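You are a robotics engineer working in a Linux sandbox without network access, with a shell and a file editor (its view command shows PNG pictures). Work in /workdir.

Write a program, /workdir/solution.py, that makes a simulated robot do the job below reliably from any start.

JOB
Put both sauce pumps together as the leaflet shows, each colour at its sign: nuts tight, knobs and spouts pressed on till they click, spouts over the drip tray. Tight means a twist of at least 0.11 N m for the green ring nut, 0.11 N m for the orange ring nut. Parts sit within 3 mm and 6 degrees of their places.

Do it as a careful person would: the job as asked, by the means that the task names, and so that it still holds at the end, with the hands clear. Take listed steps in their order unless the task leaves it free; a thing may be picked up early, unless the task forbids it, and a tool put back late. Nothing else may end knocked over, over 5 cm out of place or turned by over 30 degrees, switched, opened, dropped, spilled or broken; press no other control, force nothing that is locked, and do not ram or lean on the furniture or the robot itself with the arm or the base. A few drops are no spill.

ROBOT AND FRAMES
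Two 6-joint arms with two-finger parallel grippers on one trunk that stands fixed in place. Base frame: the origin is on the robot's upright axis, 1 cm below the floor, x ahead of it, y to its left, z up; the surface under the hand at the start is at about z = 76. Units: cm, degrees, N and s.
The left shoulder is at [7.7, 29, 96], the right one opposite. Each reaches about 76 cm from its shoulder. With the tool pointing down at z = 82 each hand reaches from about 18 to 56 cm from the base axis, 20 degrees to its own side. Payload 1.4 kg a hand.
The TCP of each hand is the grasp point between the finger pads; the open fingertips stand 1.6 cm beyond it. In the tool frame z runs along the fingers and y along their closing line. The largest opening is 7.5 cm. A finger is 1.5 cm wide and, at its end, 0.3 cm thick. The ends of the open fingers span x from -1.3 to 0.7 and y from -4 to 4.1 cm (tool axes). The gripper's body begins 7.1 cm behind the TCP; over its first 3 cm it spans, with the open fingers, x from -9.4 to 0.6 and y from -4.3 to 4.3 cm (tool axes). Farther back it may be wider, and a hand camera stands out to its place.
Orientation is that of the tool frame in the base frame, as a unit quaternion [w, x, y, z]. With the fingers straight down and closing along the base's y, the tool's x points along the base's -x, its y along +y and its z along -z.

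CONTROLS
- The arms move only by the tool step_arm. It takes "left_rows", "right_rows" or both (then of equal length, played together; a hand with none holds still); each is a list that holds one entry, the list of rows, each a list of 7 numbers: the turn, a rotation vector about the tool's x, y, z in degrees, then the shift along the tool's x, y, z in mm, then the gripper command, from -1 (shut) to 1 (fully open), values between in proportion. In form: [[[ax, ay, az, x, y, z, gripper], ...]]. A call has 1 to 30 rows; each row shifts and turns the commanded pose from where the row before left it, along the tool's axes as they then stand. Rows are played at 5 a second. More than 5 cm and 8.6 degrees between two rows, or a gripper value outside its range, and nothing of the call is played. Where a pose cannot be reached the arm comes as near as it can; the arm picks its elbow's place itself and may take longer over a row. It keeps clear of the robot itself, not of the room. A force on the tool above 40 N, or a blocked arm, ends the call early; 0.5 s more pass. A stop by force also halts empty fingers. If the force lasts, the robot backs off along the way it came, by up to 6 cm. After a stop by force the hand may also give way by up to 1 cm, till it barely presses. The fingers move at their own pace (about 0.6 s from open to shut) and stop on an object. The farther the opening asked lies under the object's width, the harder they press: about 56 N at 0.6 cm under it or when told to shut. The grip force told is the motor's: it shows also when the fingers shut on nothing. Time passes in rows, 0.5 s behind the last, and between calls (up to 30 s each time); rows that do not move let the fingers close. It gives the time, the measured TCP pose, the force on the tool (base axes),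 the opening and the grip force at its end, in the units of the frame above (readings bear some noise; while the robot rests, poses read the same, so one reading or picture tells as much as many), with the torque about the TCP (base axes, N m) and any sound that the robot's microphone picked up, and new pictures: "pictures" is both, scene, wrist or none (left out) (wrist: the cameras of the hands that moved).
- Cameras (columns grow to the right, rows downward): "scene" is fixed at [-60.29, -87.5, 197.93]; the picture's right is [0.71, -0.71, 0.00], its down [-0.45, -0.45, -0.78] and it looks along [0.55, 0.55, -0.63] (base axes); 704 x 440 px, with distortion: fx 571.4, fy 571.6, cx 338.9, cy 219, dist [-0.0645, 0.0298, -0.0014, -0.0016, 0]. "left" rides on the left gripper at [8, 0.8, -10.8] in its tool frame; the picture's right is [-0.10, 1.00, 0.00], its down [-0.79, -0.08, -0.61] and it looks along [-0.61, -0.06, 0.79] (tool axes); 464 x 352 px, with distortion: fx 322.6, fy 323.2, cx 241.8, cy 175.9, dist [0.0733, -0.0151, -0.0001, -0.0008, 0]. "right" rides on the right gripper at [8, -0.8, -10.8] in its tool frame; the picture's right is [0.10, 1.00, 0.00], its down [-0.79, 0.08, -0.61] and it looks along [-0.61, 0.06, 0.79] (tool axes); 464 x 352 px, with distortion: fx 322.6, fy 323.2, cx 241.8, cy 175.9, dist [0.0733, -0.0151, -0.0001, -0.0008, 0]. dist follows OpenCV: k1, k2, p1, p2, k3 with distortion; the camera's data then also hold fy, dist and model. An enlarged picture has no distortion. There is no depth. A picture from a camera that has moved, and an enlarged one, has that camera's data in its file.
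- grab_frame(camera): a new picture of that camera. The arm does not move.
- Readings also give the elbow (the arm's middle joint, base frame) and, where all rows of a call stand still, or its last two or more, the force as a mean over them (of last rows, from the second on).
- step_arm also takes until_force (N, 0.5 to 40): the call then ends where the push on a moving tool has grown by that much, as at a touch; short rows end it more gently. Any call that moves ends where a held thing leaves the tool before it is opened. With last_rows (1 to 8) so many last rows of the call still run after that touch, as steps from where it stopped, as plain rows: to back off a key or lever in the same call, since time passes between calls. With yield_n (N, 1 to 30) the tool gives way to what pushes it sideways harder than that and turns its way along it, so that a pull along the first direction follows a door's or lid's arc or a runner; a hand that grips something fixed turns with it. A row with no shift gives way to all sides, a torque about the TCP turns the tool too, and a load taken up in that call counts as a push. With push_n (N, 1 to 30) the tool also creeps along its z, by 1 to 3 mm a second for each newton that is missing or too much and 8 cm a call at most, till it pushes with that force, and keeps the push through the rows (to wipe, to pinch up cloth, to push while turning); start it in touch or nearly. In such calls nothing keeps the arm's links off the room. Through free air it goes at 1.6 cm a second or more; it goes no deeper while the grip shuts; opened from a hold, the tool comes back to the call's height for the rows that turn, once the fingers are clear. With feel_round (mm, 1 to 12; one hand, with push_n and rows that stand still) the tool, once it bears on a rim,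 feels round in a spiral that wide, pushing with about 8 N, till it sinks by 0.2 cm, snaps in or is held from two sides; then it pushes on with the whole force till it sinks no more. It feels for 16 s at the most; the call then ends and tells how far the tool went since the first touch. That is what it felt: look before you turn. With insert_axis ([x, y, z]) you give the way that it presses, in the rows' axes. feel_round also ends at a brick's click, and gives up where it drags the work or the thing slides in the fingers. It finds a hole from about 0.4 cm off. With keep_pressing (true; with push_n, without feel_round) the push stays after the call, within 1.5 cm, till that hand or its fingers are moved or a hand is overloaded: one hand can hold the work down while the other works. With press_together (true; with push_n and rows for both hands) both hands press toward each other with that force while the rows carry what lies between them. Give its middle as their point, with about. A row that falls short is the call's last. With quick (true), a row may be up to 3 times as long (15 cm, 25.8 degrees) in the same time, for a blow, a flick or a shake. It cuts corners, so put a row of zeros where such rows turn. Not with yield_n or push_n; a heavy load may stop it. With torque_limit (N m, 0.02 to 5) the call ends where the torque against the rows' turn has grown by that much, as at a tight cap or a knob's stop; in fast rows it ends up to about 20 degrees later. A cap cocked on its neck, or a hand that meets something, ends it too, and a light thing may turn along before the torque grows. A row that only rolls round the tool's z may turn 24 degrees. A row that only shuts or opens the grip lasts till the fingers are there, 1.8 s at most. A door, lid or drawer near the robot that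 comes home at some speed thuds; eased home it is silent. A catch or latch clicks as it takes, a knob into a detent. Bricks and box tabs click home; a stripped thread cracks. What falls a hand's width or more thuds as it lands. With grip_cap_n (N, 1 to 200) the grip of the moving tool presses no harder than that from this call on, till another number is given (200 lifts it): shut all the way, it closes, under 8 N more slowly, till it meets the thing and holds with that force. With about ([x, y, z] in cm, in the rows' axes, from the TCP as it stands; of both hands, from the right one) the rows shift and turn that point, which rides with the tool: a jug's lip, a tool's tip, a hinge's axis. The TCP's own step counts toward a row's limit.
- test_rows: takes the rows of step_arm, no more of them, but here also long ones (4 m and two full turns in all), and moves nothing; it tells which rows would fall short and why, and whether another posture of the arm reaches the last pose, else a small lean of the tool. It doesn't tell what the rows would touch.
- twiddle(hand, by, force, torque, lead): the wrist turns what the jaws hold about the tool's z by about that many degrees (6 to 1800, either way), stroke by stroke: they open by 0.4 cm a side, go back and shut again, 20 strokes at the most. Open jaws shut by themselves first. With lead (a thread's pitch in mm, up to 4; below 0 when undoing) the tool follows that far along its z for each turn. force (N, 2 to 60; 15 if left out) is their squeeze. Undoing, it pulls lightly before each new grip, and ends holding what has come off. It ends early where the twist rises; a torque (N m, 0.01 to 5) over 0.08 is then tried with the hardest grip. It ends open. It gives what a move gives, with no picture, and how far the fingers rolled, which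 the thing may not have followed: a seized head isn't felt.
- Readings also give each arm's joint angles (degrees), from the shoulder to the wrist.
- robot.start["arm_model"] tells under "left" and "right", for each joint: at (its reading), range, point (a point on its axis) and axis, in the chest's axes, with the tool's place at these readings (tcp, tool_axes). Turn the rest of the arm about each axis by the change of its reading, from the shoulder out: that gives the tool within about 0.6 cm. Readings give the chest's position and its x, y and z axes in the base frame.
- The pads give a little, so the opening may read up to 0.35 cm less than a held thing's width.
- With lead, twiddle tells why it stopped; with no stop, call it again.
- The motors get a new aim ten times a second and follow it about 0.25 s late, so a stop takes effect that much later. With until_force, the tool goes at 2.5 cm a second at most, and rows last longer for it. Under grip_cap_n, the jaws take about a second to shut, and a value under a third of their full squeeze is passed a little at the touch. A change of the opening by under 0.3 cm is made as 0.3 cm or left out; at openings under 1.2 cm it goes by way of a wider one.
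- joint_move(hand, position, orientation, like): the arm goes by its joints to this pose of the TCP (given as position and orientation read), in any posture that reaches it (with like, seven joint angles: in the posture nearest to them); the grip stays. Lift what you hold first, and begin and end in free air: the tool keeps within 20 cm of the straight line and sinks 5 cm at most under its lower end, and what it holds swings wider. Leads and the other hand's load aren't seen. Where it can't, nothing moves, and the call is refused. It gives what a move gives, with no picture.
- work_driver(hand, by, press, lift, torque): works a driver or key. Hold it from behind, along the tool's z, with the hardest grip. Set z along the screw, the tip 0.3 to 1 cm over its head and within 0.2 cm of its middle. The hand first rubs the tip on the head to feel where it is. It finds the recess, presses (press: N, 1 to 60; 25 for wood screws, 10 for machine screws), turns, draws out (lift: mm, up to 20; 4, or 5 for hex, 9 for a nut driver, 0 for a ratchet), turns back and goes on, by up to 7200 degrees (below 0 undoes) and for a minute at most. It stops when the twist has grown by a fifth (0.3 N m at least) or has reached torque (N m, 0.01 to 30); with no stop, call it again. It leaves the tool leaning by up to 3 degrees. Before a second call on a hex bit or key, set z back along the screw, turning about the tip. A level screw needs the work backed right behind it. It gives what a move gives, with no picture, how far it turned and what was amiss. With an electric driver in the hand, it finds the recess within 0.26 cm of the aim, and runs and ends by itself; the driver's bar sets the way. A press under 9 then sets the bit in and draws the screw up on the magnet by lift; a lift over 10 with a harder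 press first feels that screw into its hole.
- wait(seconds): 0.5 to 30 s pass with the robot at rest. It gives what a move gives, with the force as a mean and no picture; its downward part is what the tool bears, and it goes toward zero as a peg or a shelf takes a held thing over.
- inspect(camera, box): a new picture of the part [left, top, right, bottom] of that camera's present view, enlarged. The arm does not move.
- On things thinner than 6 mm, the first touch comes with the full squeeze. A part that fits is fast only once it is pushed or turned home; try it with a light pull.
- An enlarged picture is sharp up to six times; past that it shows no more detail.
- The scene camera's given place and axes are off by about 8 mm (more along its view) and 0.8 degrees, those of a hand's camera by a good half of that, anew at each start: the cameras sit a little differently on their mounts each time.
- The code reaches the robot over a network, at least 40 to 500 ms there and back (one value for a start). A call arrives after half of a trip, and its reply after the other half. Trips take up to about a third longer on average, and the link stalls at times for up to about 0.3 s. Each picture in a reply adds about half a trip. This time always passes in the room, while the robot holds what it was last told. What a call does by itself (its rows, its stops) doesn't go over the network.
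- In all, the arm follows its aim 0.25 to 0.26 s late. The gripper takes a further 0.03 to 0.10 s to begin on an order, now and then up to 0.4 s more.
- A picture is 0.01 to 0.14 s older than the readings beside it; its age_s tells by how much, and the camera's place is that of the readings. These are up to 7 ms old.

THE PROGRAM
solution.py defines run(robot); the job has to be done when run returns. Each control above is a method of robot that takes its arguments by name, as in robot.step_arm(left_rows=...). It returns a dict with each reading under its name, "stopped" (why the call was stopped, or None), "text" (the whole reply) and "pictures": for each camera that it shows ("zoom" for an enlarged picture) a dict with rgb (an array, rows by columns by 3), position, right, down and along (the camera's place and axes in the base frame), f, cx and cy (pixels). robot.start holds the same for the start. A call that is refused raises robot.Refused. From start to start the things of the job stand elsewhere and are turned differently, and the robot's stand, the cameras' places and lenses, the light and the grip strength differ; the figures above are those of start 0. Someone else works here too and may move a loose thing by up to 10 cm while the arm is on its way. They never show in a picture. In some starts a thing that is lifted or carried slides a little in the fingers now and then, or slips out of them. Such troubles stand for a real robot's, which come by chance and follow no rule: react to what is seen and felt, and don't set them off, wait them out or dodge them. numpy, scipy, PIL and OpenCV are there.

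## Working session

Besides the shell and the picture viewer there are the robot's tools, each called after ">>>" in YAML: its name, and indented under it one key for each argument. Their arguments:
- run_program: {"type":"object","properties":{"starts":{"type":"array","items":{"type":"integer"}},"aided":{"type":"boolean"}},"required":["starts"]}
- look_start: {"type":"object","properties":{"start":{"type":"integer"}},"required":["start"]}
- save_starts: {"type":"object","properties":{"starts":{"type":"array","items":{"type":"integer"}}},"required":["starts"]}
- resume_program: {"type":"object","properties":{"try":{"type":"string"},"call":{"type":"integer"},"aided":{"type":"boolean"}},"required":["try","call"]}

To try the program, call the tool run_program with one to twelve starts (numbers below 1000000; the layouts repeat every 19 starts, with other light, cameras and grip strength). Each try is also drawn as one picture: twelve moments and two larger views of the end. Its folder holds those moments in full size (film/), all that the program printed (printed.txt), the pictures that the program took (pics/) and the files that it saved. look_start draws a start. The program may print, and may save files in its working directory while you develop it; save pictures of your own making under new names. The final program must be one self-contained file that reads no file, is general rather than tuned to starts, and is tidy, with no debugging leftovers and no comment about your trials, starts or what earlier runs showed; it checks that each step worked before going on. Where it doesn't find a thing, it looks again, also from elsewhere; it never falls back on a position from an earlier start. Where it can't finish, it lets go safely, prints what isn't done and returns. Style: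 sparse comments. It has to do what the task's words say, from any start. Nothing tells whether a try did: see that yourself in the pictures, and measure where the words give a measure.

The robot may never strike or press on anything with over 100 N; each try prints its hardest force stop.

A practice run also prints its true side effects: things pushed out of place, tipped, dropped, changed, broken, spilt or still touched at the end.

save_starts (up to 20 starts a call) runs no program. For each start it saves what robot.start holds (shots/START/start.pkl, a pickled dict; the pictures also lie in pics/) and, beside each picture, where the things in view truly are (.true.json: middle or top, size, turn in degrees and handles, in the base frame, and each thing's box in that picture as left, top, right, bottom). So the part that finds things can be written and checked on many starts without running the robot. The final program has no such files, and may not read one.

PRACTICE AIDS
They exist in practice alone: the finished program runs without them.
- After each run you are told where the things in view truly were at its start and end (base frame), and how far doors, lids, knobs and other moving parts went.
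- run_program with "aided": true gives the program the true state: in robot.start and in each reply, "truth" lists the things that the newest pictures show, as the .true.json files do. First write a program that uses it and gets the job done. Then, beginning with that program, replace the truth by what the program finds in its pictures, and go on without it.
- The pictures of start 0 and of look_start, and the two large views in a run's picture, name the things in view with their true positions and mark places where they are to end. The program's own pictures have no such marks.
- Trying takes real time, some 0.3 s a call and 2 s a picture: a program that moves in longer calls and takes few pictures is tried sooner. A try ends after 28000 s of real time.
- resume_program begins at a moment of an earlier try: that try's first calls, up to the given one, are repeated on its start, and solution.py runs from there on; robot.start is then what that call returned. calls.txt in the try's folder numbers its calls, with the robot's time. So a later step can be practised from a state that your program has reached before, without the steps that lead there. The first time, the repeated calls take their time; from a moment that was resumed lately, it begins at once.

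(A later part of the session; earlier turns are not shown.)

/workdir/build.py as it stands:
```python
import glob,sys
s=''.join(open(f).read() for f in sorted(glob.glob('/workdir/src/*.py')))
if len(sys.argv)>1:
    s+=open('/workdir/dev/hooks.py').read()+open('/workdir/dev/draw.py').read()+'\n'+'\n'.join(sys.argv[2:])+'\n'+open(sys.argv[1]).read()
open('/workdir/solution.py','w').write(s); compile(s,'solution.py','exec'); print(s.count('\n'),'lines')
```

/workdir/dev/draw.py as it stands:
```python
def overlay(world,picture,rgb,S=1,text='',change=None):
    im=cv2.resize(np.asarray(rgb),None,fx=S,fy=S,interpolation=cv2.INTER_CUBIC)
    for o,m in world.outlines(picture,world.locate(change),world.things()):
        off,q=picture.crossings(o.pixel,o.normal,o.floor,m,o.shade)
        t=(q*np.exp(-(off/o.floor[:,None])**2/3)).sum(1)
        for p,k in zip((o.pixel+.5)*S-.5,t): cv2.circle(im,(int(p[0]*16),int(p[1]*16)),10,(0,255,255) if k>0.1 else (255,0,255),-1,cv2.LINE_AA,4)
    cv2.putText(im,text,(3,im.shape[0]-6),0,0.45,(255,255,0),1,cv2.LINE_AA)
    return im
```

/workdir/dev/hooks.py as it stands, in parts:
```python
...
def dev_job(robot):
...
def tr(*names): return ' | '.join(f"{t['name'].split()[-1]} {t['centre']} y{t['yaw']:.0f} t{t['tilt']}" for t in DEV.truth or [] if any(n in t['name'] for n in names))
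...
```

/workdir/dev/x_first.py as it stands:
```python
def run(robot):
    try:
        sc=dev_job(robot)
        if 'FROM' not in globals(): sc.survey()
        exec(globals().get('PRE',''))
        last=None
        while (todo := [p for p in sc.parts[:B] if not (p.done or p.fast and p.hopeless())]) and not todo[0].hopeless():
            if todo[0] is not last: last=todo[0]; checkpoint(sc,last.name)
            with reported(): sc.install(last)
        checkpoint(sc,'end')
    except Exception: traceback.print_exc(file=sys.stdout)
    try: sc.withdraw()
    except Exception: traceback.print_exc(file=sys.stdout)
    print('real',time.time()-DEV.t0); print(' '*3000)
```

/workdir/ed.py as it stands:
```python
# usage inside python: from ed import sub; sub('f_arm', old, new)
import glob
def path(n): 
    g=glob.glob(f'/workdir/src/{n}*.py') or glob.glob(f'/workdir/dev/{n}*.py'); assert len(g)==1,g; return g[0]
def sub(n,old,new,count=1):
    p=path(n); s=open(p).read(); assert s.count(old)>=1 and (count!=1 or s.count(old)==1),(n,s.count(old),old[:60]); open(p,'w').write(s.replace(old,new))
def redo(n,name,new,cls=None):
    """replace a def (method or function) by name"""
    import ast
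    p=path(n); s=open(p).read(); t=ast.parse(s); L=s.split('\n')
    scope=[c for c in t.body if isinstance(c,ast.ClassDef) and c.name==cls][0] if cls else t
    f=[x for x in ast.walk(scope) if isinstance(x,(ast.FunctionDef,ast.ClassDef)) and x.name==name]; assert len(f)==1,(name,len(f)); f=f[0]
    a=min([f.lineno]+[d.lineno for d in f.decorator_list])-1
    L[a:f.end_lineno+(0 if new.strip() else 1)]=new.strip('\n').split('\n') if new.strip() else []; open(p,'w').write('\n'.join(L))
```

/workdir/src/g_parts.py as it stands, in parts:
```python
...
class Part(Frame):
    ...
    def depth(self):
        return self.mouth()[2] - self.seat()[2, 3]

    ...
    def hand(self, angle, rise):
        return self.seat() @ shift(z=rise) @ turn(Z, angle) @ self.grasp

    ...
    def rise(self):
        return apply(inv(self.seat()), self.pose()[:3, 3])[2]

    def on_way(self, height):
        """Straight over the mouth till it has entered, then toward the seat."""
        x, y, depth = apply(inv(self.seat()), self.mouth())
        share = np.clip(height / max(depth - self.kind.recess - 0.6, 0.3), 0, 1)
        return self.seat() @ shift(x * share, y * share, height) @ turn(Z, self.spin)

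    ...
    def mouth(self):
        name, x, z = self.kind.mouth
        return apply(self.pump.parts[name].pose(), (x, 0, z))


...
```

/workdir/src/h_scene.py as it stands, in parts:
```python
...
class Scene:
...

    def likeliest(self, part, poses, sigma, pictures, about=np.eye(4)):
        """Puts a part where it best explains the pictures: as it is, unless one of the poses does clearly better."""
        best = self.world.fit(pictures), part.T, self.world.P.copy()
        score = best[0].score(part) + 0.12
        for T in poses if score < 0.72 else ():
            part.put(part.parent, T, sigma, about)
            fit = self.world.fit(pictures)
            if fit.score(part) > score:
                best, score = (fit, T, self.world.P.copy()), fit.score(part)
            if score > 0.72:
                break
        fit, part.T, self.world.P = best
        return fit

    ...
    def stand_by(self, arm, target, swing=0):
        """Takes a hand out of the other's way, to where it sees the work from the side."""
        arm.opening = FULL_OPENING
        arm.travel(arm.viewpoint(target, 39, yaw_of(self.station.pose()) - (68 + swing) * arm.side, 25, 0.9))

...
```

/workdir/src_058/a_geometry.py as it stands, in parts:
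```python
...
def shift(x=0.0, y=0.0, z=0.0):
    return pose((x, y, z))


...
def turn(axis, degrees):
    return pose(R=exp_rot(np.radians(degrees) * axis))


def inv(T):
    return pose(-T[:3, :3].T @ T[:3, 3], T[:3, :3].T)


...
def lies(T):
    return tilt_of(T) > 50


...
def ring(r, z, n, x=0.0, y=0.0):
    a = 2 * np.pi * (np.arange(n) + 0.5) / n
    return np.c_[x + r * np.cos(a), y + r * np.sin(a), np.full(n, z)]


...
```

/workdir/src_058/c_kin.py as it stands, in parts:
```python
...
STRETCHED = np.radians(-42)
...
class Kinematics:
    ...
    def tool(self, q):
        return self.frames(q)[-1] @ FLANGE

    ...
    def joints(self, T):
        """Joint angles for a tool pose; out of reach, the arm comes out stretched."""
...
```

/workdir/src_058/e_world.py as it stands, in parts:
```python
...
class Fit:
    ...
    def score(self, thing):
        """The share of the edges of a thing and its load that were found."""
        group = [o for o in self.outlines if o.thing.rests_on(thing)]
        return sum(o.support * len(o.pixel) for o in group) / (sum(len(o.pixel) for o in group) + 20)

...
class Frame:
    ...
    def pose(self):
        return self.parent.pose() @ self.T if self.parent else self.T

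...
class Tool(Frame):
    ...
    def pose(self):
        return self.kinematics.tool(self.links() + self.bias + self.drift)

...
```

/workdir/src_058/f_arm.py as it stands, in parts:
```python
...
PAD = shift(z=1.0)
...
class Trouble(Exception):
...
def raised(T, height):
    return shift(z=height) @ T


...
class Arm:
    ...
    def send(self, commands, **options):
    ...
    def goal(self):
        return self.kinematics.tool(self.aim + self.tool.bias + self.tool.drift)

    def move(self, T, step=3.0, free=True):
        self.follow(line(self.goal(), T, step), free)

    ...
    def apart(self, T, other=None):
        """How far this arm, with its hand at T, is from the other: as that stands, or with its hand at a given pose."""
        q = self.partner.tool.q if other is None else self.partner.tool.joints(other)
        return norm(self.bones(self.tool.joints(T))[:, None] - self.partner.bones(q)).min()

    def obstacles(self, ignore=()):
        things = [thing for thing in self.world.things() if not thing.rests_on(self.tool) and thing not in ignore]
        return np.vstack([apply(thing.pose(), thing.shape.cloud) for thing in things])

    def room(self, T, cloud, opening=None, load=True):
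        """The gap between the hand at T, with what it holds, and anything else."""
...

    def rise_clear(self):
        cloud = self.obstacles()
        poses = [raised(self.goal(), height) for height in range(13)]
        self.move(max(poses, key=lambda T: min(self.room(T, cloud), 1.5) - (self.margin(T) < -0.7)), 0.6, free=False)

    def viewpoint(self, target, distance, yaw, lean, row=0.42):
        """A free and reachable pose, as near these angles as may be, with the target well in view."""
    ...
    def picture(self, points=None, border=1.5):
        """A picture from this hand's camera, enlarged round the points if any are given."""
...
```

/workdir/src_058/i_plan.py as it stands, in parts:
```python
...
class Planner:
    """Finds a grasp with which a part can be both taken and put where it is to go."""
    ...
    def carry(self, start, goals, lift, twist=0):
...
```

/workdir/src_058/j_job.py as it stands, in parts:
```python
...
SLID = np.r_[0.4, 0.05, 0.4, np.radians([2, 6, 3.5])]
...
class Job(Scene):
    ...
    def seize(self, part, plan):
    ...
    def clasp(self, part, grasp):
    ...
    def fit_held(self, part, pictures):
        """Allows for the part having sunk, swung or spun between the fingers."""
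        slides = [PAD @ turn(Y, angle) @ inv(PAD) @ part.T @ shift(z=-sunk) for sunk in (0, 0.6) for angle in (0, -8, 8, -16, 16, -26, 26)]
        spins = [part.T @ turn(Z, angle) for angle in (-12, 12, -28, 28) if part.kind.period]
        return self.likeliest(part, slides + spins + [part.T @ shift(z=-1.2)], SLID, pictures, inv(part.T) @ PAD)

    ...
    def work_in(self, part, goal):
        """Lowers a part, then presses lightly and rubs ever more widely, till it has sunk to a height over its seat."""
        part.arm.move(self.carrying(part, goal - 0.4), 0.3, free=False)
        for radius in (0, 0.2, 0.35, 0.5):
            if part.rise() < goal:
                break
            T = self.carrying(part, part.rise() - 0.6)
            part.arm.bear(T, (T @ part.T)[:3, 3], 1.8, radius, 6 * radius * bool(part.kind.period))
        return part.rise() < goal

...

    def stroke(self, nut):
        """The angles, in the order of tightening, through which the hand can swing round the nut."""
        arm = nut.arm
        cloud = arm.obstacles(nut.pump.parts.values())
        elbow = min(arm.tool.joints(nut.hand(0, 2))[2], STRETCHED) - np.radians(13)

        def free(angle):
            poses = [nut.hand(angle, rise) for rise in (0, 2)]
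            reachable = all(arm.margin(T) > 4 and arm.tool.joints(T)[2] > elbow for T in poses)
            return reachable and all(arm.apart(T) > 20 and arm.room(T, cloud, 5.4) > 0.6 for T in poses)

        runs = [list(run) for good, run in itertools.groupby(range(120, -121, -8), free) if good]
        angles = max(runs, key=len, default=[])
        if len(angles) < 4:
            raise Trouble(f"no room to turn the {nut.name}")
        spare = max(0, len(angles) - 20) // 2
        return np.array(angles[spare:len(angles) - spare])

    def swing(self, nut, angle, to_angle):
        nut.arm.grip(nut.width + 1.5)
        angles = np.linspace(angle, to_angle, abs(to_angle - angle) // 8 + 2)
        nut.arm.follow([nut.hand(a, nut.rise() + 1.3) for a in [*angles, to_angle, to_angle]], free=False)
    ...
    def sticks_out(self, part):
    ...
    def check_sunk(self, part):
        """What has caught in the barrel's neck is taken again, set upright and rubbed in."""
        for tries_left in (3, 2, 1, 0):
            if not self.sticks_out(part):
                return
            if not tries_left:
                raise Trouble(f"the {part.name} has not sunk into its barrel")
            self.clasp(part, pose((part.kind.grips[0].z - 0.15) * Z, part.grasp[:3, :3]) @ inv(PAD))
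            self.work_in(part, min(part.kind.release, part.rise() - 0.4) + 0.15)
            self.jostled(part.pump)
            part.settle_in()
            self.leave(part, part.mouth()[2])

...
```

```bash
cd /workdir && cat > e.py <<'E'
from ed import *
sub('h','def likeliest(self, part, poses, sigma, pictures, about=np.eye(4)):','def likeliest(self, part, poses, sigma, pictures, about=np.eye(4), gain=0.12):')
sub('h','score = best[0].score(part) + 0.12','score = best[0].score(part) + gain')
sub('j','''        return self.likeliest(part, slides + spins + [part.T @ shift(z=-1.2)], SLID, pictures, inv(part.T) @ PAD)''',
'''        # close to the barrel, its rim looks like one more coil of the spring
        gain = 0.21 if part.shape.wiry and part.rise() < part.depth() + 0.8 else 0.12
        return self.likeliest(part, slides + spins + [part.T @ shift(z=-1.2)], SLID, pictures, inv(part.T) @ PAD, gain)''')
sub('j','''            self.clasp(part, pose((part.kind.grips[0].z - 0.15) * Z, part.grasp[:3, :3]) @ inv(PAD))
''','''            if lies(part.origin) and (plan := Planner(self, part).carry(part.pose(), [part.pose()], 5)):
                self.seize(part, plan)
                self.stand_by(part.arm.partner, part.mouth())
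            else:
                self.clasp(part, pose((part.kind.grips[0].z - 0.15) * Z, part.grasp[:3, :3]) @ inv(PAD))
''')
sub('j','''What has caught in the barrel's neck is taken again, set upright and rubbed in.''','''What has caught in the barrel's neck is taken again from above, set upright and rubbed in.''')
redo('j','stroke','''
    def stroke(self, nut):
        """The angles, in the order of tightening, through which the hand can swing round the nut."""
        arm = nut.arm
        cloud, elbow = arm.obstacles(nut.pump.parts.values()), min(arm.tool.joints(nut.hand(0, 2))[2], STRETCHED)

        def free(angle):
            poses = [nut.hand(angle, rise) for rise in (0, 2)]
            reachable = all(arm.margin(T) > 4 and arm.tool.joints(T)[2] > elbow - stretch for T in poses)
            return reachable and all(arm.apart(T) > 20 and arm.room(T, cloud, 5.4) > 0.6 for T in poses)

        for stretch in np.radians([3, 8, 13]):
            runs = [list(run) for good, run in itertools.groupby(range(120, -121, -8), free) if good]
            angles = max(runs, key=len, default=[])
            if len(angles) > 11:
                break
        if len(angles) < 4:
            raise Trouble(f"no room to turn the {nut.name}")
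        spare = max(0, len(angles) - 20) // 2
        return np.array(angles[spare:len(angles) - spare])
''','Job')
redo('f','rise_clear','''
    def rise_clear(self):
        cloud, margin = self.obstacles(), min(3, self.margin(self.goal()) - 0.7)
        poses = [raised(self.goal(), height) for height in range(13)]
        self.move(max(poses, key=lambda T: min(self.room(T, cloud), 1.5) - 2 * (self.margin(T) < margin)), 0.6, free=False)
''','Arm')
E
python3 e.py; python3 build.py dev/x_first.py 'A,B=0,20'; awk '/== green barrel/{f=1} /== orange barrel/{f=0} f' runs/059_start49/printed.txt | grep -v "look\|Mz" | cut -c1-170 | head -24;  awk '/== green nut/{f=1} /== orange nut/{f=0} f' runs/059_start16/printed.txt | grep -E "stroke|twist|reach|step_arm" | cut -c1-110 | head -40
```

```text
2327 lines
== green barrel @call 185 t=390 real=385
  to_seat[185] green barrel left cost 22 lean 30 pad [0.  0.  9.4] goal [56.18 11.63 77.08] yaw -2.1 tilt 0.1
  travel[186] right to [ 28. -34. 102.] err [-0.01  0.18 -0.15] q [-10. -12.  15.  75.   2. -11.]
  travel[187] left to [44.68 23.36 89.14] err [-0.22  0.08 -0.18] q [ -8.  13.  23.  25. -12.  17.]
  sees[188] green barrel True 0.81 [45.14 23.17 75.27] yaw -10.5 tilt 0.1
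  settle[189] err [-0.02  0.01 -0.02] F [-0.6 -0.6  0.3]
  sees[190] green barrel True 0.83 [45.14 23.17 75.26] yaw -10.2 tilt 0.1
  reach[191] left err [-0.1   0.11 -0.11] F [-1.1 -0.4  0.6]
  grip[192] left (0, 30.0) width 3.91 F [ 0.1 -0.1 -0.8] grip 27.3
Trouble: the left hand missed the green barrel.
  grip[193] left (5.11,) width 5.11 F [ 0.4 -0.3  0.3] grip 0.0
  move[194] left err [0.03 0.06 0.09] F [-0.3  0.5 -1.1] M [-0.02 -0.07  0.02]
  move[195] right err [-0.03  0.12 -0.01] F [ 0.7  0.9 -0.8] M [-0.03 -0.05  0.01]
  to_seat[195] green barrel left cost 31 lean 35 pad [-0.07 -0.02  9.5 ] goal [56.18 11.63 77.04] yaw -2.1 tilt 0.1
  move[197] left err [-0.07 -0.    0.12] F [ 0.2 -0.4  1.8] M [0.03 0.06 0.04]
  travel[197] left to [44.48 23.13 89.06] err [-0.07 -0.    0.12] q [-13.  10.  29.  17.   7. -14.]
  sees[198] green barrel True 0.51 [45.46 23.36 75.28] yaw -11.1 tilt 0.1
  settle[199] err [-0.05 -0.1  -0.22] F [-0.1 -0.5  0.5]
  sees[200] green barrel True 0.57 [45.54 23.38 75.27] yaw -12.1 tilt 0.1
  reach[201] left err [0.07 0.   0.1 ] F [-0.1  0.2  0.5]
  grip[202] left (0, 30.0) width 2.92 F [-0.3 -0.2  1.4] grip 27.0
  move[203] left err [-0.08  0.06 -0.02] F [ 0.  -0.2 -1.7] M [0.03 0.   0.01]
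  move[205] left err [-0.04  0.02 -0.35] F [ 5.4 -2.4  0.8] M [ 0.03  0.02 -0.03]
  travel[205] left to [55.58 11.58 97.99] err [-0.04  0.02 -0.35] q [-24.  43. -41.  58.  17. -31.]
  reach[417] left err [-0.14  0.05 -0.06] F [-0.1 -0.3  0.8]
  stroke[436] [ 40 -24]
  reach[442] left err [ 0.04  0.02 -0.29] F [0.5 0.  0.2]
  twist[445] -24 False rise 0.89 
  reach[451] left err [0.1  0.07 0.27] F [ 1.9 -1.   0.4]
  twist[454] -24 False rise 0.83 
  reach[461] left err [ 0.15 -0.04  1.11] F [-0.9  0.8  0.3]
  twist[464] -24 False rise 0.77 
  reach[471] left err [-0.09 -0.05  0.2 ] F [ 2.6 -1.4 -0.7]
  twist[474] -24 False rise 0.72 
  reach[480] left err [ 0.13 -0.14  0.34] F [0.2 0.2 0.6]
  twist[483] -24 False rise 0.66 
  reach[489] left err [-0.15  0.03 -0.37] F [ 1.  -0.2 -0.1]
  twist[492] -24 False rise 0.60 
  reach[498] left err [ 0.01 -0.11  0.27] F [0.  0.5 0.6]
  twist[501] -24 False rise 0.54 
   [502] step_arm: None ["left hand out of reach, approached as far as the arm can: row 1 (row 1: the arm can'
  reach[508] left err [-0.03  0.04 -0.34] F [ 2.4 -2.3  0. ]
  twist[511] -24 False rise 0.49 
  reach[518] left err [ 0.02 -0.    0.03] F [-0.3 -0.8  0.4]
  twist[521] -24 False rise 0.44 
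   [522] step_arm: None ["left hand out of reach, approached as far as the arm can: row 1 (row 1: the arm can'
  reach[528] left err [0.01 0.   0.23] F [ 0.1 -0.6 -0.3]
  twist[531] -24 False rise 0.39 
  reach[536] left err [ 0.02 -0.13  0.05] F [ 1.4 -1.8  0.7]
  twist[539] -24 False rise 0.33 
  reach[544] left err [-0.02  0.03 -0.18] F [ 0.4 -0.6  1.1]
  twist[547] -24 False rise 0.28 
  reach[551] left err [-0.06  0.03  0.17] F [ 0.5 -1.3 -0.7]
  twist[554] -24 False rise 0.22 
  reach[560] left err [-0.21 -0.08  0.31] F [ 0.2 -0.6  0.5]
  twist[563] -24 False rise 0.17 
  reach[567] left err [ 0.02  0.02 -0.  ] F [ 0.6 -0.1  1.4]
  twist[573] -24 False rise 0.13 
  reach[577] left err [-0.   -0.16 -0.05] F [-2.2  2.  -1.4]
  twist[583] -24 False rise 0.08 
  reach[588] left err [ 0.   -0.01 -0.11] F [0.8 0.2 1. ]
  twist[594] -24 False rise 0.03 
  reach[598] left err [-0.12  0.11 -0.01] F [-1.5  0.4  0.3]
  twist[601] 24 True rise 0.02 
```

```bash
cd /workdir && awk '/== green nut/{f=1} /== orange nut/{f=0} f' runs/059_start16/printed.txt | grep -E "to_seat|travel|sight|grip\[4[456]" | cut -c1-150 | head -16; (time python3 dev/dry.py 53.8,-4.6,-6 41.8,2.2,6 55.3,-2,-5 37.4,17.6,4) 2>&1 | grep -v "^$\|user\|sys"
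```

```text
  to_seat[410] green nut left cost 37 lean 45 pad [0.   0.   1.25] goal [59.82 -0.36 86.5 ] yaw -36.2 tilt 0.2
  travel[411] right to [ 28.   -36.34 102.  ] err [-0.    0.22  0.24] q [-15. -10.  13.  75.   1. -11.]
  travel[413] left to [44.9  28.74 80.89] err [-0.04  0.3   0.04] q [ -0.  17.  49. -22.  -3.   5.]
  travel[421] left to [59.25  0.12 95.32] err [-0.14 -0.1  -0.26] q [-29.  50. -42.  37.  -5.   7.]
  travel[422] right to [ 47.33 -18.   104.98] err [-0.2  -0.2   0.02] q [ 14.  29. -38.  79.  13. -32.]
  sight[425] green nut 0.67 off [-0.23 -0.39  7.29] yaw -0.6 tilt 0.9 pad [-0.08 -0.01  1.23] lean 44.1
  sight[429] green nut 0.67 off [0.11 0.3  7.08] yaw 0.3 tilt 0.5 pad [-0.08 -0.01  1.23] lean 43.9
  sight[432] green nut 0.68 off [0.04 0.01 6.98] yaw 0.2 tilt 0.3 pad [-0.07 -0.01  1.23] lean 43.8
  travel[436] right to [ 28.   -36.33 102.  ] err [-0.2  -0.2   0.27] q [-16. -10.  13.  75.   1. -12.]
  grip[443] left (0, 21) width 3.9 F [-1.   0.   0.3] grip 16.8
  grip[446] left (5.45,) width 5.51 F [0.1 0.4 1.4] grip 0.0
  grip[452] left (0, 21) width 3.85 F [-1.   0.1  0.2] grip 15.7
  grip[455] left (5.45,) width 5.46 F [-2.4  0.7 -0.4] grip 0.2
  grip[462] left (0, 21) width 3.77 F [ 0.9 -0.5  1.3] grip 16.9
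  grip[465] left (5.45,) width 5.46 F [ 2.3 -0.3  0.7] grip 0.0
(53.8, -4.6, -6)
(41.8, 2.2, 6)
(55.3, -2, -5)
(37.4, 17.6, 4)
real	1m44.690s
```

```bash
cd /workdir && cat > e.py <<'E'
from ed import *
redo('j','stroke','''
    def stroke(self, nut):
        """The angles, in the order of tightening, through which the hand can swing round the nut."""
        arm = nut.arm
        cloud, elbow = arm.obstacles(nut.pump.parts.values()), min(arm.tool.joints(nut.hand(0, 2))[2], STRETCHED)

        def free(angle):
            poses = [nut.hand(angle, rise) for rise in (0, 2)]
            reachable = all(arm.margin(T) > 4 and arm.tool.joints(T)[2] > elbow - np.radians(stretch) for T in poses)
            return reachable and all(arm.apart(T) > 20 and arm.room(T, cloud, 5.4) > 0.6 for T in poses)

        for stretch, enough in ((3, 10), (8, 7), (13, 4)):
            runs = [list(run) for good, run in itertools.groupby(range(120, -121, -8), free) if good]
            angles = max(runs, key=len, default=[])
            if len(angles) >= enough:
                spare = max(0, len(angles) - 20) // 2
                return np.array(angles[spare:len(angles) - spare])
        raise Trouble(f"no room to turn the {nut.name}")
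''','Job')
E
python3 e.py; for r in runs/05[04]_*; do echo $r; grep -E "^(FROM|PRE|A,B)" $r/solution.py; grep -v "look " $r/printed.txt | cut -c1-130 | head -14; done
```

```text
runs/050_start10
FROM="045s10",295
  likeliest[297] green spring score 0.48 proof 0.70 station 0.66
  sticks_out[297] True 0.68 rise 5.91
[-0.    0.04  5.91] yaw -0.1 tilt 7.3 [-0.12 -0.04  0.99]
   T 5.91 barrel [47.1, 7.8, 82.8] y-84 t0 | spring [46.9, 7.8, 88.0] y-84 t9
  reach[299] left err [ 0.01 -0.03 -0.15] F [ 2.2 -1.4  0.8]
  grip[300] left (0, 15) width 2.17 F [ 0.8  0.7 -0.5] grip 14.6
   T 5.91 barrel [47.0, 7.7, 82.8] y-84 t0 | spring [46.9, 7.7, 88.0] y-84 t10
  bear[302] (0, 0) d [-0.13 -0.23  0.29] F [-1.   1.2 -0.5] M [0.05 0.   0.03]
   T 5.93 barrel [47.1, 7.6, 82.8] y-84 t0 | spring [47.0, 7.5, 88.1] y-84 t3
  bear[304] (1.8, 0) d [-0.14 -0.22  0.28] F [-3.   1.   0.9] M [-0.02 -0.04  0.05]
   T 5.89 barrel [47.1, 7.6, 82.8] y-84 t0 | spring [47.0, 7.5, 88.1] y-84 t2
  bear[306] (1.8, 0.2) d [-0.15  0.14 -0.34] F [ 1.2 -2.   1.7] M [ 0.    0.03 -0.02]
   T 5.28 barrel [47.1, 7.8, 82.8] y-84 t0 | spring [47.0, 7.8, 87.4] y-84 t2
  move[308] left err [-0.11  0.11  0.02] F [ 1.5 -0.1 -0.2] M [-0.01  0.01  0.01]
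runs/054_start11
FROM="045s11",338
  likeliest[341] orange spring score 0.46 proof 0.73 station 0.70
  sticks_out[341] True 0.53 rise 6.32
  reach[343] right err [-0.03 -0.12  0.25] F [1.9 1.1 0.8]
  grip[344] right (0, 30.0) width 2.13 F [-0.2 -0.7 -1.3] grip 26.9
  move[345] right err [-0.05  0.21 -0.3 ] F [ 1.1  1.8 -0.6] M [-0.05 -0.03  0.01]
  work_in[345] True rise 4.94 goal 5.65 miss 0.20
  grip[346] right (3.4000000000000004,) width 3.45 F [3.3 2.6 0.5] grip 0.2
  move[347] right err [-0.04  0.2  -0.28] F [ 0.  -1.1 -0.7] M [-0.01 -0.03  0.  ]
  likeliest[349] orange spring score 0.00 proof 0.01 station 0.65
  sticks_out[349] False 0.00 rise 0.00
   T 0.00 barrel [55.7, 1.3, 81.4] y-93 t0 | spring [55.7, 1.3, 80.8] y-94 t0
```

```bash
cd /workdir && tail -22 runs/054_start11/solution.py | cut -c1-200; head -3 runs/050_start10/calls.txt; grep -n "look 29[0-9]\|\[29[0-9]\]" runs/045_start10/printed.txt | cut -c1-100
```

```text
@contextlib.contextmanager
def reported():
    try: yield
    except Trouble as t: print(f"Trouble: {t}.")
    except Exception: print('Trouble: EXCEPTION'); traceback.print_exc(file=sys.stdout)
def overlay(world,picture,rgb,S=1,text='',change=None):
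    im=cv2.resize(np.asarray(rgb),None,fx=S,fy=S,interpolation=cv2.INTER_CUBIC)
    for o,m in world.outlines(picture,world.locate(change),world.things()):
        off,q=picture.crossings(o.pixel,o.normal,o.floor,m,o.shade)
        t=(q*np.exp(-(off/o.floor[:,None])**2/3)).sum(1)
        for p,k in zip((o.pixel+.5)*S-.5,t): cv2.circle(im,(int(p[0]*16),int(p[1]*16)),10,(0,255,255) if k>0.1 else (255,0,255),-1,cv2.LINE_AA,4)
    cv2.putText(im,text,(3,im.shape[0]-6),0,0.45,(255,255,0),1,cv2.LINE_AA)
    return im

FROM="045s11",338
A=9
def run(robot):
    try:
        sc=dev_job(robot); p=sc.parts[A]; arm=p.arm; arm.send([arm.command]); arm.partner.reply=arm.reply
        sc.check_sunk(p)
        print('   T',f'{p.rise():.2f}',tr('spring',p.pump.name+' pump barrel')[:130])
    except Exception as e: print(e)
1 1.9 s step_arm
2 4.0 s step_arm
3 6.5 s step_arm
384:  move[290] left err [ 0.    0.08 -0.04] F [ 2.5 -1.7  0.9] M [0.03 0.01 0.01]
385:  work_in[290] True rise 6.46 goal 6.90 miss 0.07
386:  move[291] left err [0.07 0.01 0.41] F [-0.5  0.1  7.5] M [ 0.   -0.01  0.01]
387:  bear[292] (1.8, 0, 0) d [ 0.09 -0.02  0.57] F [-0.1 -1.4  8.7] M [0.03 0.   0.  ]
388:  work_in[292] True rise 5.93 goal 5.95 miss 0.09
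389:  grip[293] left (3.4000000000000004,) width 3.35 F [-0.5 -0.3  0.5] grip 0.1
390:  move[294] left err [0.11 0.09 0.25] F [ 1.3 -1.5  0.1] M [-0.01  0.03  0.03]
391:   look 295 l x1.8 lfing:73 lfing:76 stat:68 gtray:58 gjar:61 glid:77 gbarr:61 gspri:40 ojar:44 
392:  sees[295] green spring True 0.46 [46.15  7.1  86.07] yaw 5.0 tilt 0.9
394:  move[296] left err [ 0.18  0.07 -0.06] F [-5.2  2.  -2.7] M [ 0.   -0.06  0.03]
395:  move[297] right err [0.22 0.05 0.1 ] F [1.2 0.7 0.5] M [-0.03  0.07 -0.05]
396:  to_seat[297] green spring left cost 8 lean 20 pad [0.  0.  3.3] goal [46.2   7.16 86.23] yaw 5
397:  travel[298] right to [ 28. -34. 102.] err [-0.23 -0.03  0.1 ] q [ -9. -12.  15.  71.   2.  -9.
```

```bash
cd /workdir && cat > dev/x_sunk.py <<'E'
def run(robot):
    try:
        sc=dev_job(robot); p=sc.parts[A]; arm=p.arm; arm.send([arm.command]); arm.partner.reply=arm.reply
        p.origin=p.origin@turn(Y,90)
        sc.check_sunk(p)
        print('   T',f'{p.rise():.2f}',tr('spring',p.pump.name+' pump barrel')[:130])
    except Exception: traceback.print_exc(file=sys.stdout)
    print(' '*3000)
E
python3 build.py dev/x_sunk.py 'FROM="045s10",295' 'A=8'
```

```text
2320 lines
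```

>>> resume_program:
  try: "045_start10"
  call: 295
  aided: true

```text
start 10: the program ran to its end; ended at 837 s after 46 calls; force stops 0; side effects: none; picture: runs/060_start10/film.png
truly, at the start (base frame, cm): sauce station middle [41.8, 2.2, 77.9], turned -84.0 degrees; sauce jar middle [51.3, 21.1, 80.4], turned -83.0 degrees; green jar lid middle [50.0, 31.5, 77.5], turned -83.0 degrees; green pump barrel middle [39.7, 17.6, 81.0], turned -83.0 degrees; valve ball middle [33.3, 16.9, 76.9], turned 174.0 degrees; pump spring middle [30.1, 21.4, 78.1], turned -83.0 degrees; green piston middle [38.8, 24.3, 80.4], turned -83.0 degrees; portion collar middle [29.4, 26.9, 76.9], turned -83.0 degrees; sauce jar middle [52.1, -14.2, 80.4], turned -117.0 degrees; orange jar lid middle [54.3, -24.8, 77.5], turned -84.0 degrees; orange pump barrel middle [41.0, -13.7, 81.0], turned -84.0 degrees; valve ball middle [34.7, -11.3, 76.9], turned -9.0 degrees; pump spring middle [32.6, -19.6, 78.1], turned -84.0 degrees; orange piston middle [41.8, -20.4, 80.4], turned -84.0 degrees; portion collar middle [33.2, -25.1, 76.9], turned -84.0 degrees; green ring nut middle [28.7, 32.8, 77.0], turned -83.0 degrees
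truly, at the end (base frame, cm): sauce station middle [41.8, 2.2, 77.9], turned -84.0 degrees; sauce jar middle [44.8, 7.4, 80.7], turned -84.0 degrees; green jar lid middle [44.9, 7.3, 85.6], turned -84.0 degrees; green pump barrel middle [47.1, 7.5, 82.8], turned -84.0 degrees; valve ball middle [47.0, 7.5, 79.2], turned -180.0 degrees; pump spring middle [46.9, 7.5, 88.0], turned -84.0 degrees; green piston middle [38.8, 24.3, 80.4], turned -83.0 degrees; portion collar middle [29.4, 26.9, 76.9], turned -83.0 degrees; sauce jar middle [45.8, -2.1, 80.7], turned -84.0 degrees; orange jar lid middle [45.8, -2.0, 85.6], turned -84.0 degrees; orange pump barrel middle [48.0, -1.8, 82.8], turned -84.0 degrees; valve ball middle [48.0, -1.8, 79.2], turned -35.0 degrees; orange piston middle [41.8, -20.4, 80.4], turned -84.0 degrees; green ring nut middle [28.7, 32.8, 77.0], turned -83.0 degrees; green pump knob middle [34.7, 29.0, 77.3], turned -83.0 degrees; green spout middle [37.4, 34.6, 79.3], turned -83.0 degrees
```

```bash
cd /workdir && grep -v "look " runs/060_start10/printed.txt | cut -c1-150 | head -40
```

```text
  likeliest[298] green spring score 0.48 proof 0.65 station 0.72
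  sticks_out[298] True 0.63 rise 5.87
  travel[299] right to [ 28. -34. 102.] err [-0.15 -0.13  0.25] q [ -9. -12.  15.  71.   2.  -8.]
  move[301] left err [ 0.04  0.06 -0.01] F [ 2.6 -0.3 -0.1] M [-0.05  0.01 -0.05]
  travel[301] left to [45.46  7.15 94.67] err [ 0.04  0.06 -0.01] q [-32.  34. -22.  58.   9.  -5.]
  sees[302] green spring True 0.56 [46.26  7.33 86.35] yaw 4.7 tilt 7.5
  settle[303] err [-0.03  0.06 -0.31] F [0.8 0.3 0.8]
  sees[304] green spring True 0.69 [46.25  7.31 86.35] yaw 4.7 tilt 7.7
  reach[307] left err [-0.02 -0.    0.11] F [-1.  -0.3  0.6]
  grip[308] left (0, 30.0) width 2.14 F [-1.4  0.9 -0.6] grip 28.5
  travel[309] right to [ 40.67 -14.92  96.94] err [0.07 0.12 0.03] q [ 17.  10.   9.  47.  29. -50.]
  move[310] left err [ 0.   -0.01  0.76] F [-2.3  0.4  1.6] M [ 0.08 -0.07  0.03]
  bear[311] (1.8, 0, 0) d [ 0.06 -0.01  0.6 ] F [-2.6 -0.1  3.5] M [ 0.03 -0.07  0.04]
  bear[312] (1.8, 0.2, 0.0) d [ 0.05 -0.01  0.59] F [ 1.  -1.5  4.1] M [ 0.12 -0.01  0.  ]
  bear[313] (1.8, 0.35, 0.0) d [0.06 0.08 0.54] F [-1.1 -0.6  4.2] M [ 0.05 -0.03 -0.01]
  bear[314] (1.8, 0.5, 0.0) d [0.06 0.05 0.61] F [ 0.1 -1.7  5.8] M [0.09 0.   0.01]
  work_in[314] False rise 5.94 goal 5.63 miss 0.08
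  grip[315] left (3.4000000000000004,) width 3.35 F [-1.1  0.4  0.5] grip 0.0
  move[316] left err [ 0.05  0.18 -0.08] F [-1.5  2.3 -1.8] M [-0.05 -0.03  0.  ]
  likeliest[318] green spring score 0.45 proof 0.66 station 0.72
  sticks_out[318] True 0.64 rise 5.80
  reach[319] left err [-0.07 -0.11 -0.02] F [ 0.1 -0.2  0.4]
  grip[320] left (0, 30.0) width 2.14 F [ 2.4 -1.7 -0.4] grip 28.6
  move[321] left err [-0.1  -0.04  0.74] F [-3.6  1.1  0.7] M [ 0.03 -0.02  0.02]
  bear[322] (1.8, 0, 0) d [-0.09 -0.04  0.59] F [-3.   0.3  0.6] M [ 0.06 -0.05  0.01]
  bear[323] (1.8, 0.2, 0.0) d [-0.11 -0.04  0.56] F [ 1.  -2.6  4. ] M [ 0.07 -0.05  0.05]
  bear[324] (1.8, 0.35, 0.0) d [-0.06 -0.    0.64] F [ 1.9 -1.5  4.7] M [0.   0.09 0.03]
  bear[325] (1.8, 0.5, 0.0) d [-0.05  0.02  0.59] F [ 1.1 -1.6  4.9] M [0.08 0.06 0.  ]
  work_in[325] False rise 5.86 goal 5.53 miss 0.05
  grip[326] left (3.4000000000000004,) width 3.35 F [-0.6  0.1  0.3] grip 0.1
  move[327] left err [0.25 0.02 0.59] F [-0.8 -0.1 -0.1] M [ 0.01 -0.02 -0.01]
  likeliest[329] green spring score 0.51 proof 0.73 station 0.72
  sticks_out[329] True 0.70 rise 5.87
  reach[331] left err [ 0.02 -0.1   0.02] F [-0.1 -0.2  0.5]
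  grip[332] left (0, 30.0) width 2.17 F [-0.5  0.9  0.9] grip 27.8
  move[333] left err [-0.09 -0.08  0.73] F [-4.3  2.7  1.6] M [ 0.01 -0.1   0.03]
  bear[334] (1.8, 0, 0) d [-0.08 -0.12  0.58] F [-1.9  0.6  4.1] M [ 0.03 -0.08  0.06]
  bear[335] (1.8, 0.2, 0.0) d [-0.09 -0.13  0.59] F [-0.2 -1.   5. ] M [ 0.05 -0.02  0.02]
  bear[336] (1.8, 0.35, 0.0) d [-0.06 -0.07  0.61] F [ 0.9 -0.7  5.5] M [0.   0.   0.05]
  bear[337] (1.8, 0.5, 0.0) d [-0.06 -0.07  0.59] F [ 0.9 -1.3  4.9] M [ 0.03 -0.07 -0.02]
```

```bash
cd /workdir && cat > dev/x_sunk2.py <<'E'
def run(robot):
    try:
        sc=dev_job(robot); p=sc.parts[A]; arm=p.arm; arm.send([arm.command]); arm.partner.reply=arm.reply
        def T(tag):
            arm.picture(p.mouth()+ring(2,1,6),2.5); print('TT',tag,f'rise {p.rise():.2f} F {arm.force}',tr('spring',p.pump.name+' pump barrel')[:72])
        sc.sticks_out(p); T('start')
        sc.clasp(p, pose((p.kind.grips[0].z - 0.15) * Z, p.grasp[:3, :3]) @ inv(PAD))
        def at(h,x=0,y=0,yaw=0,tx=0,ty=0): return p.on_way(h)@shift(x,y)@turn(Z,yaw)@turn(X,tx)@turn(Y,ty)@inv(p.T)
        for k in [{}, dict(x=.2), dict(x=-.2), dict(y=.2), dict(y=-.2), dict(yaw=15), dict(yaw=-15), dict(ty=4), dict(ty=-4), dict(tx=4), dict(tx=-4), {}]:
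            arm.move(at(6.6,**k),0.3,free=False); r0=p.rise(); f0=arm.force
            arm.move(at(5.25,**k),0.3,free=False); T(f'{k} up {r0:.2f} {f0}')
    except Exception: traceback.print_exc(file=sys.stdout)
    print(' '*3000)
E
python3 build.py dev/x_sunk2.py 'FROM="045s10",295' 'A=8'
```

```text
2325 lines
```

>>> resume_program:
  try: "045_start10"
  call: 295
  aided: true

```text
start 10: the program ran to its end; ended at 803 s after 43 calls; force stops 0; side effects: pumps spring tartare is still touched; picture: runs/061_start10/film.png
truly, at the start (base frame, cm): sauce station middle [41.8, 2.2, 77.9], turned -84.0 degrees; sauce jar middle [51.3, 21.1, 80.4], turned -83.0 degrees; green jar lid middle [50.0, 31.5, 77.5], turned -83.0 degrees; green pump barrel middle [39.7, 17.6, 81.0], turned -83.0 degrees; valve ball middle [33.3, 16.9, 76.9], turned 174.0 degrees; pump spring middle [30.1, 21.4, 78.1], turned -83.0 degrees; green piston middle [38.8, 24.3, 80.4], turned -83.0 degrees; portion collar middle [29.4, 26.9, 76.9], turned -83.0 degrees; sauce jar middle [52.1, -14.2, 80.4], turned -117.0 degrees; orange jar lid middle [54.3, -24.8, 77.5], turned -84.0 degrees; orange pump barrel middle [41.0, -13.7, 81.0], turned -84.0 degrees; valve ball middle [34.7, -11.3, 76.9], turned -9.0 degrees; pump spring middle [32.6, -19.6, 78.1], turned -84.0 degrees; orange piston middle [41.8, -20.4, 80.4], turned -84.0 degrees; portion collar middle [33.2, -25.1, 76.9], turned -84.0 degrees; green ring nut middle [28.7, 32.8, 77.0], turned -83.0 degrees
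truly, at the end (base frame, cm): sauce station middle [41.8, 2.2, 77.9], turned -84.0 degrees; sauce jar middle [44.8, 7.4, 80.7], turned -84.0 degrees; green jar lid middle [44.9, 7.5, 85.6], turned -84.0 degrees; green pump barrel middle [47.1, 7.7, 82.8], turned -84.0 degrees; pump spring middle [47.2, 7.7, 88.2], turned -83.0 degrees; green piston middle [38.8, 24.3, 80.4], turned -83.0 degrees; portion collar middle [29.4, 26.9, 76.9], turned -83.0 degrees; sauce jar middle [45.8, -2.1, 80.7], turned -84.0 degrees; orange jar lid middle [45.8, -2.0, 85.6], turned -84.0 degrees; orange pump barrel middle [48.0, -1.8, 82.8], turned -84.0 degrees; orange piston middle [41.8, -20.4, 80.4], turned -84.0 degrees; green ring nut middle [28.7, 32.8, 77.0], turned -83.0 degrees; green pump knob middle [34.7, 29.0, 77.3], turned -83.0 degrees; green spout middle [37.4, 34.6, 79.3], turned -83.0 degrees; orange pump knob middle [38.9, -26.0, 77.3], turned -84.0 degrees; brown parts tray middle [45.4, -21.2, 77.1], turned -84.0 degrees
```

```bash
cd /workdir && grep "^TT\|Err\|Trouble" runs/061_start10/printed.txt | cut -c1-190 | head -40
```

```text
TT start rise 5.90 F [ 2.2 -1.1  0.3] barrel [47.1, 7.8, 82.8] y-84 t0 | spring [46.9, 7.8, 88.0] y-84 t9
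TT {} up 6.42 [-2.1  1.5 -1. ] rise 6.35 F [ 0.4 -0.3  7.4] barrel [47.1, 7.8, 82.8] y-84 t0 | spring [47.1, 7.8, 88.6] y-84 t3
TT {'x': 0.2} up 6.45 [-3.5  0.9 -1.5] rise 6.34 F [-0.6 -0.4  8.6] barrel [47.1, 7.8, 82.8] y-84 t0 | spring [47.2, 7.8, 88.6] y-84 t3
TT {'x': -0.2} up 6.46 [-0.4  0.6 -0.9] rise 6.33 F [-1.3  0.6  7.5] barrel [47.0, 7.7, 82.8] y-84 t0 | spring [47.0, 7.7, 88.5] y-84 t3
TT {'y': 0.2} up 6.41 [-2.7  0.1 -1.1] rise 6.33 F [ 0.6 -0.5  8.1] barrel [47.1, 7.8, 82.8] y-84 t0 | spring [47.1, 7.8, 88.5] y-84 t3
TT {'y': -0.2} up 6.39 [-3.7  2.7 -0.8] rise 6.30 F [-2.4  1.   6.6] barrel [47.1, 7.7, 82.8] y-84 t0 | spring [47.1, 7.7, 88.5] y-84 t3
TT {'yaw': 15} up 6.11 [-1.7  1.2 -0.8] rise 5.52 F [-3.1  0.4  4.9] barrel [47.1, 7.8, 82.8] y-84 t0 | spring [47.1, 7.8, 87.7] y-69 t2
TT {'yaw': -15} up 6.85 [-0.5 -0.4 -0.7] rise 5.56 F [-0.8 -0.5  4.1] barrel [47.1, 7.8, 82.8] y-84 t0 | spring [47.1, 7.8, 87.6] y-98 t2
TT {'ty': 4} up 6.31 [-3.3  1.2 -0.8] rise 6.26 F [ 0.9 -1.3  7.9] barrel [47.1, 7.8, 82.8] y-84 t0 | spring [47.3, 7.8, 88.3] y-83 t2
TT {'ty': -4} up 6.32 [ 2.9 -1.1  0.5] rise 6.06 F [-1.1 -1.3  7.9] barrel [47.1, 7.8, 82.8] y-83 t0 | spring [47.0, 7.8, 88.2] y-83 t6
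TT {'tx': 4} up 6.44 [-2.8  0.8 -1.7] rise 6.16 F [ 0.8 -0.6  8.6] barrel [47.1, 7.8, 82.8] y-84 t1 | spring [47.2, 7.5, 88.2] y-83 t5
TT {'tx': -4} up 6.42 [ 2.4 -2.  -0.5] rise 6.20 F [ 1.9 -1.9  6.9] barrel [47.1, 7.7, 82.8] y-84 t2 | spring [47.2, 8.0, 88.2] y-84 t4
TT {} up 6.49 [-3.2  1.9 -1.9] rise 6.13 F [ 0.1 -0.5  7.1] barrel [47.1, 7.7, 82.8] y-84 t0 | spring [47.2, 7.7, 88.2] y-83 t2
```

```bash
cd /workdir && cat > e.py <<'E'
from ed import *
sub('j','''        for radius in (0, 0.2, 0.35, 0.5):
            if part.rise() < goal:
                break
''','''        for radius, spin in ((0, 12), (0.2, -22), (0.35, 27), (0.5, -17)):
            if part.rise() < goal:
                break
            # a coil that has caught comes free as it is turned
            part.spin += spin * part.shape.wiry
''')
E
python3 e.py; python3 build.py dev/x_sunk.py 'FROM="045s10",295' 'A=8'
```

```text
2322 lines
```

>>> resume_program:
  try: "045_start10"
  call: 295
  aided: true

```text
start 10: the program ran to its end; ended at 753 s after 17 calls; force stops 0; side effects: none; picture: runs/062_start10/film.png
truly, at the start (base frame, cm): sauce station middle [41.8, 2.2, 77.9], turned -84.0 degrees; sauce jar middle [51.3, 21.1, 80.4], turned -83.0 degrees; green jar lid middle [50.0, 31.5, 77.5], turned -83.0 degrees; green pump barrel middle [39.7, 17.6, 81.0], turned -83.0 degrees; valve ball middle [33.3, 16.9, 76.9], turned 174.0 degrees; pump spring middle [30.1, 21.4, 78.1], turned -83.0 degrees; green piston middle [38.8, 24.3, 80.4], turned -83.0 degrees; portion collar middle [29.4, 26.9, 76.9], turned -83.0 degrees; sauce jar middle [52.1, -14.2, 80.4], turned -117.0 degrees; orange jar lid middle [54.3, -24.8, 77.5], turned -84.0 degrees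; orange pump barrel middle [41.0, -13.7, 81.0], turned -84.0 degrees; valve ball middle [34.7, -11.3, 76.9], turned -9.0 degrees; pump spring middle [32.6, -19.6, 78.1], turned -84.0 degrees; orange piston middle [41.8, -20.4, 80.4], turned -84.0 degrees; portion collar middle [33.2, -25.1, 76.9], turned -84.0 degrees; green ring nut middle [28.7, 32.8, 77.0], turned -83.0 degrees
truly, at the end (base frame, cm): sauce station middle [41.8, 2.2, 77.9], turned -84.0 degrees; sauce jar middle [44.8, 7.4, 80.7], turned -83.0 degrees; green jar lid middle [44.8, 7.4, 85.6], turned -82.0 degrees; green pump barrel middle [47.0, 7.7, 82.8], turned -82.0 degrees; pump spring middle [46.9, 7.6, 82.2], turned -79.0 degrees; green piston middle [38.8, 24.3, 80.4], turned -83.0 degrees; portion collar middle [29.4, 26.9, 76.9], turned -83.0 degrees; sauce jar middle [45.8, -2.1, 80.7], turned -84.0 degrees; orange jar lid middle [45.8, -2.0, 85.6], turned -84.0 degrees; orange pump barrel middle [48.0, -1.8, 82.8], turned -84.0 degrees; orange piston middle [41.8, -20.4, 80.4], turned -84.0 degrees; green ring nut middle [28.7, 32.8, 77.0], turned -83.0 degrees; green pump knob middle [34.7, 29.0, 77.3], turned -83.0 degrees; green spout middle [37.4, 34.6, 79.3], turned -83.0 degrees; orange pump knob middle [38.9, -26.0, 77.3], turned -84.0 degrees; sauce station leaflet middle [67.7, 5.0, 104.3], turned -84.0 degrees
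```

```bash
cd /workdir && grep -v "look " runs/062_start10/printed.txt | cut -c1-150 | sed -n 10,40p
```

```text
  travel[306] right to [ 40.65 -14.92  96.93] err [ 0.37  0.02 -0.08] q [ 17.  10.   9.  46.  29. -50.]
  move[307] left err [-0.13 -0.08  0.79] F [ 0.4 -1.   4.9] M [ 0.04 -0.06  0.04]
  bear[308] (1.8, 0, 0) d [-0.17 -0.04 -0.14] F [-1.7  0.4  2. ] M [-0.01  0.05 -0.04]
  work_in[308] True rise 5.30 goal 5.65 miss 0.18
  grip[309] left (3.4000000000000004,) width 3.44 F [-1.2 -0.1  0.3] grip 0.0
  move[310] left err [ 0.07  0.15 -0.05] F [ 1.1 -0.3 -1.3] M [0.02 0.01 0.02]
  likeliest[312] green spring score 0.00 proof 0.00 station 0.68
  sticks_out[312] False 0.01 rise 0.00
   T 0.00 barrel [47.0, 7.7, 82.8] y-82 t0 | spring [46.9, 7.6, 82.2] y-79 t0
                                                                                                                                                      
```

```bash
cd /workdir && python3 build.py dev/x_first.py 'A,B=0,20' && rm -rf src_063 && cp -r src src_063
```

```text
2327 lines
```

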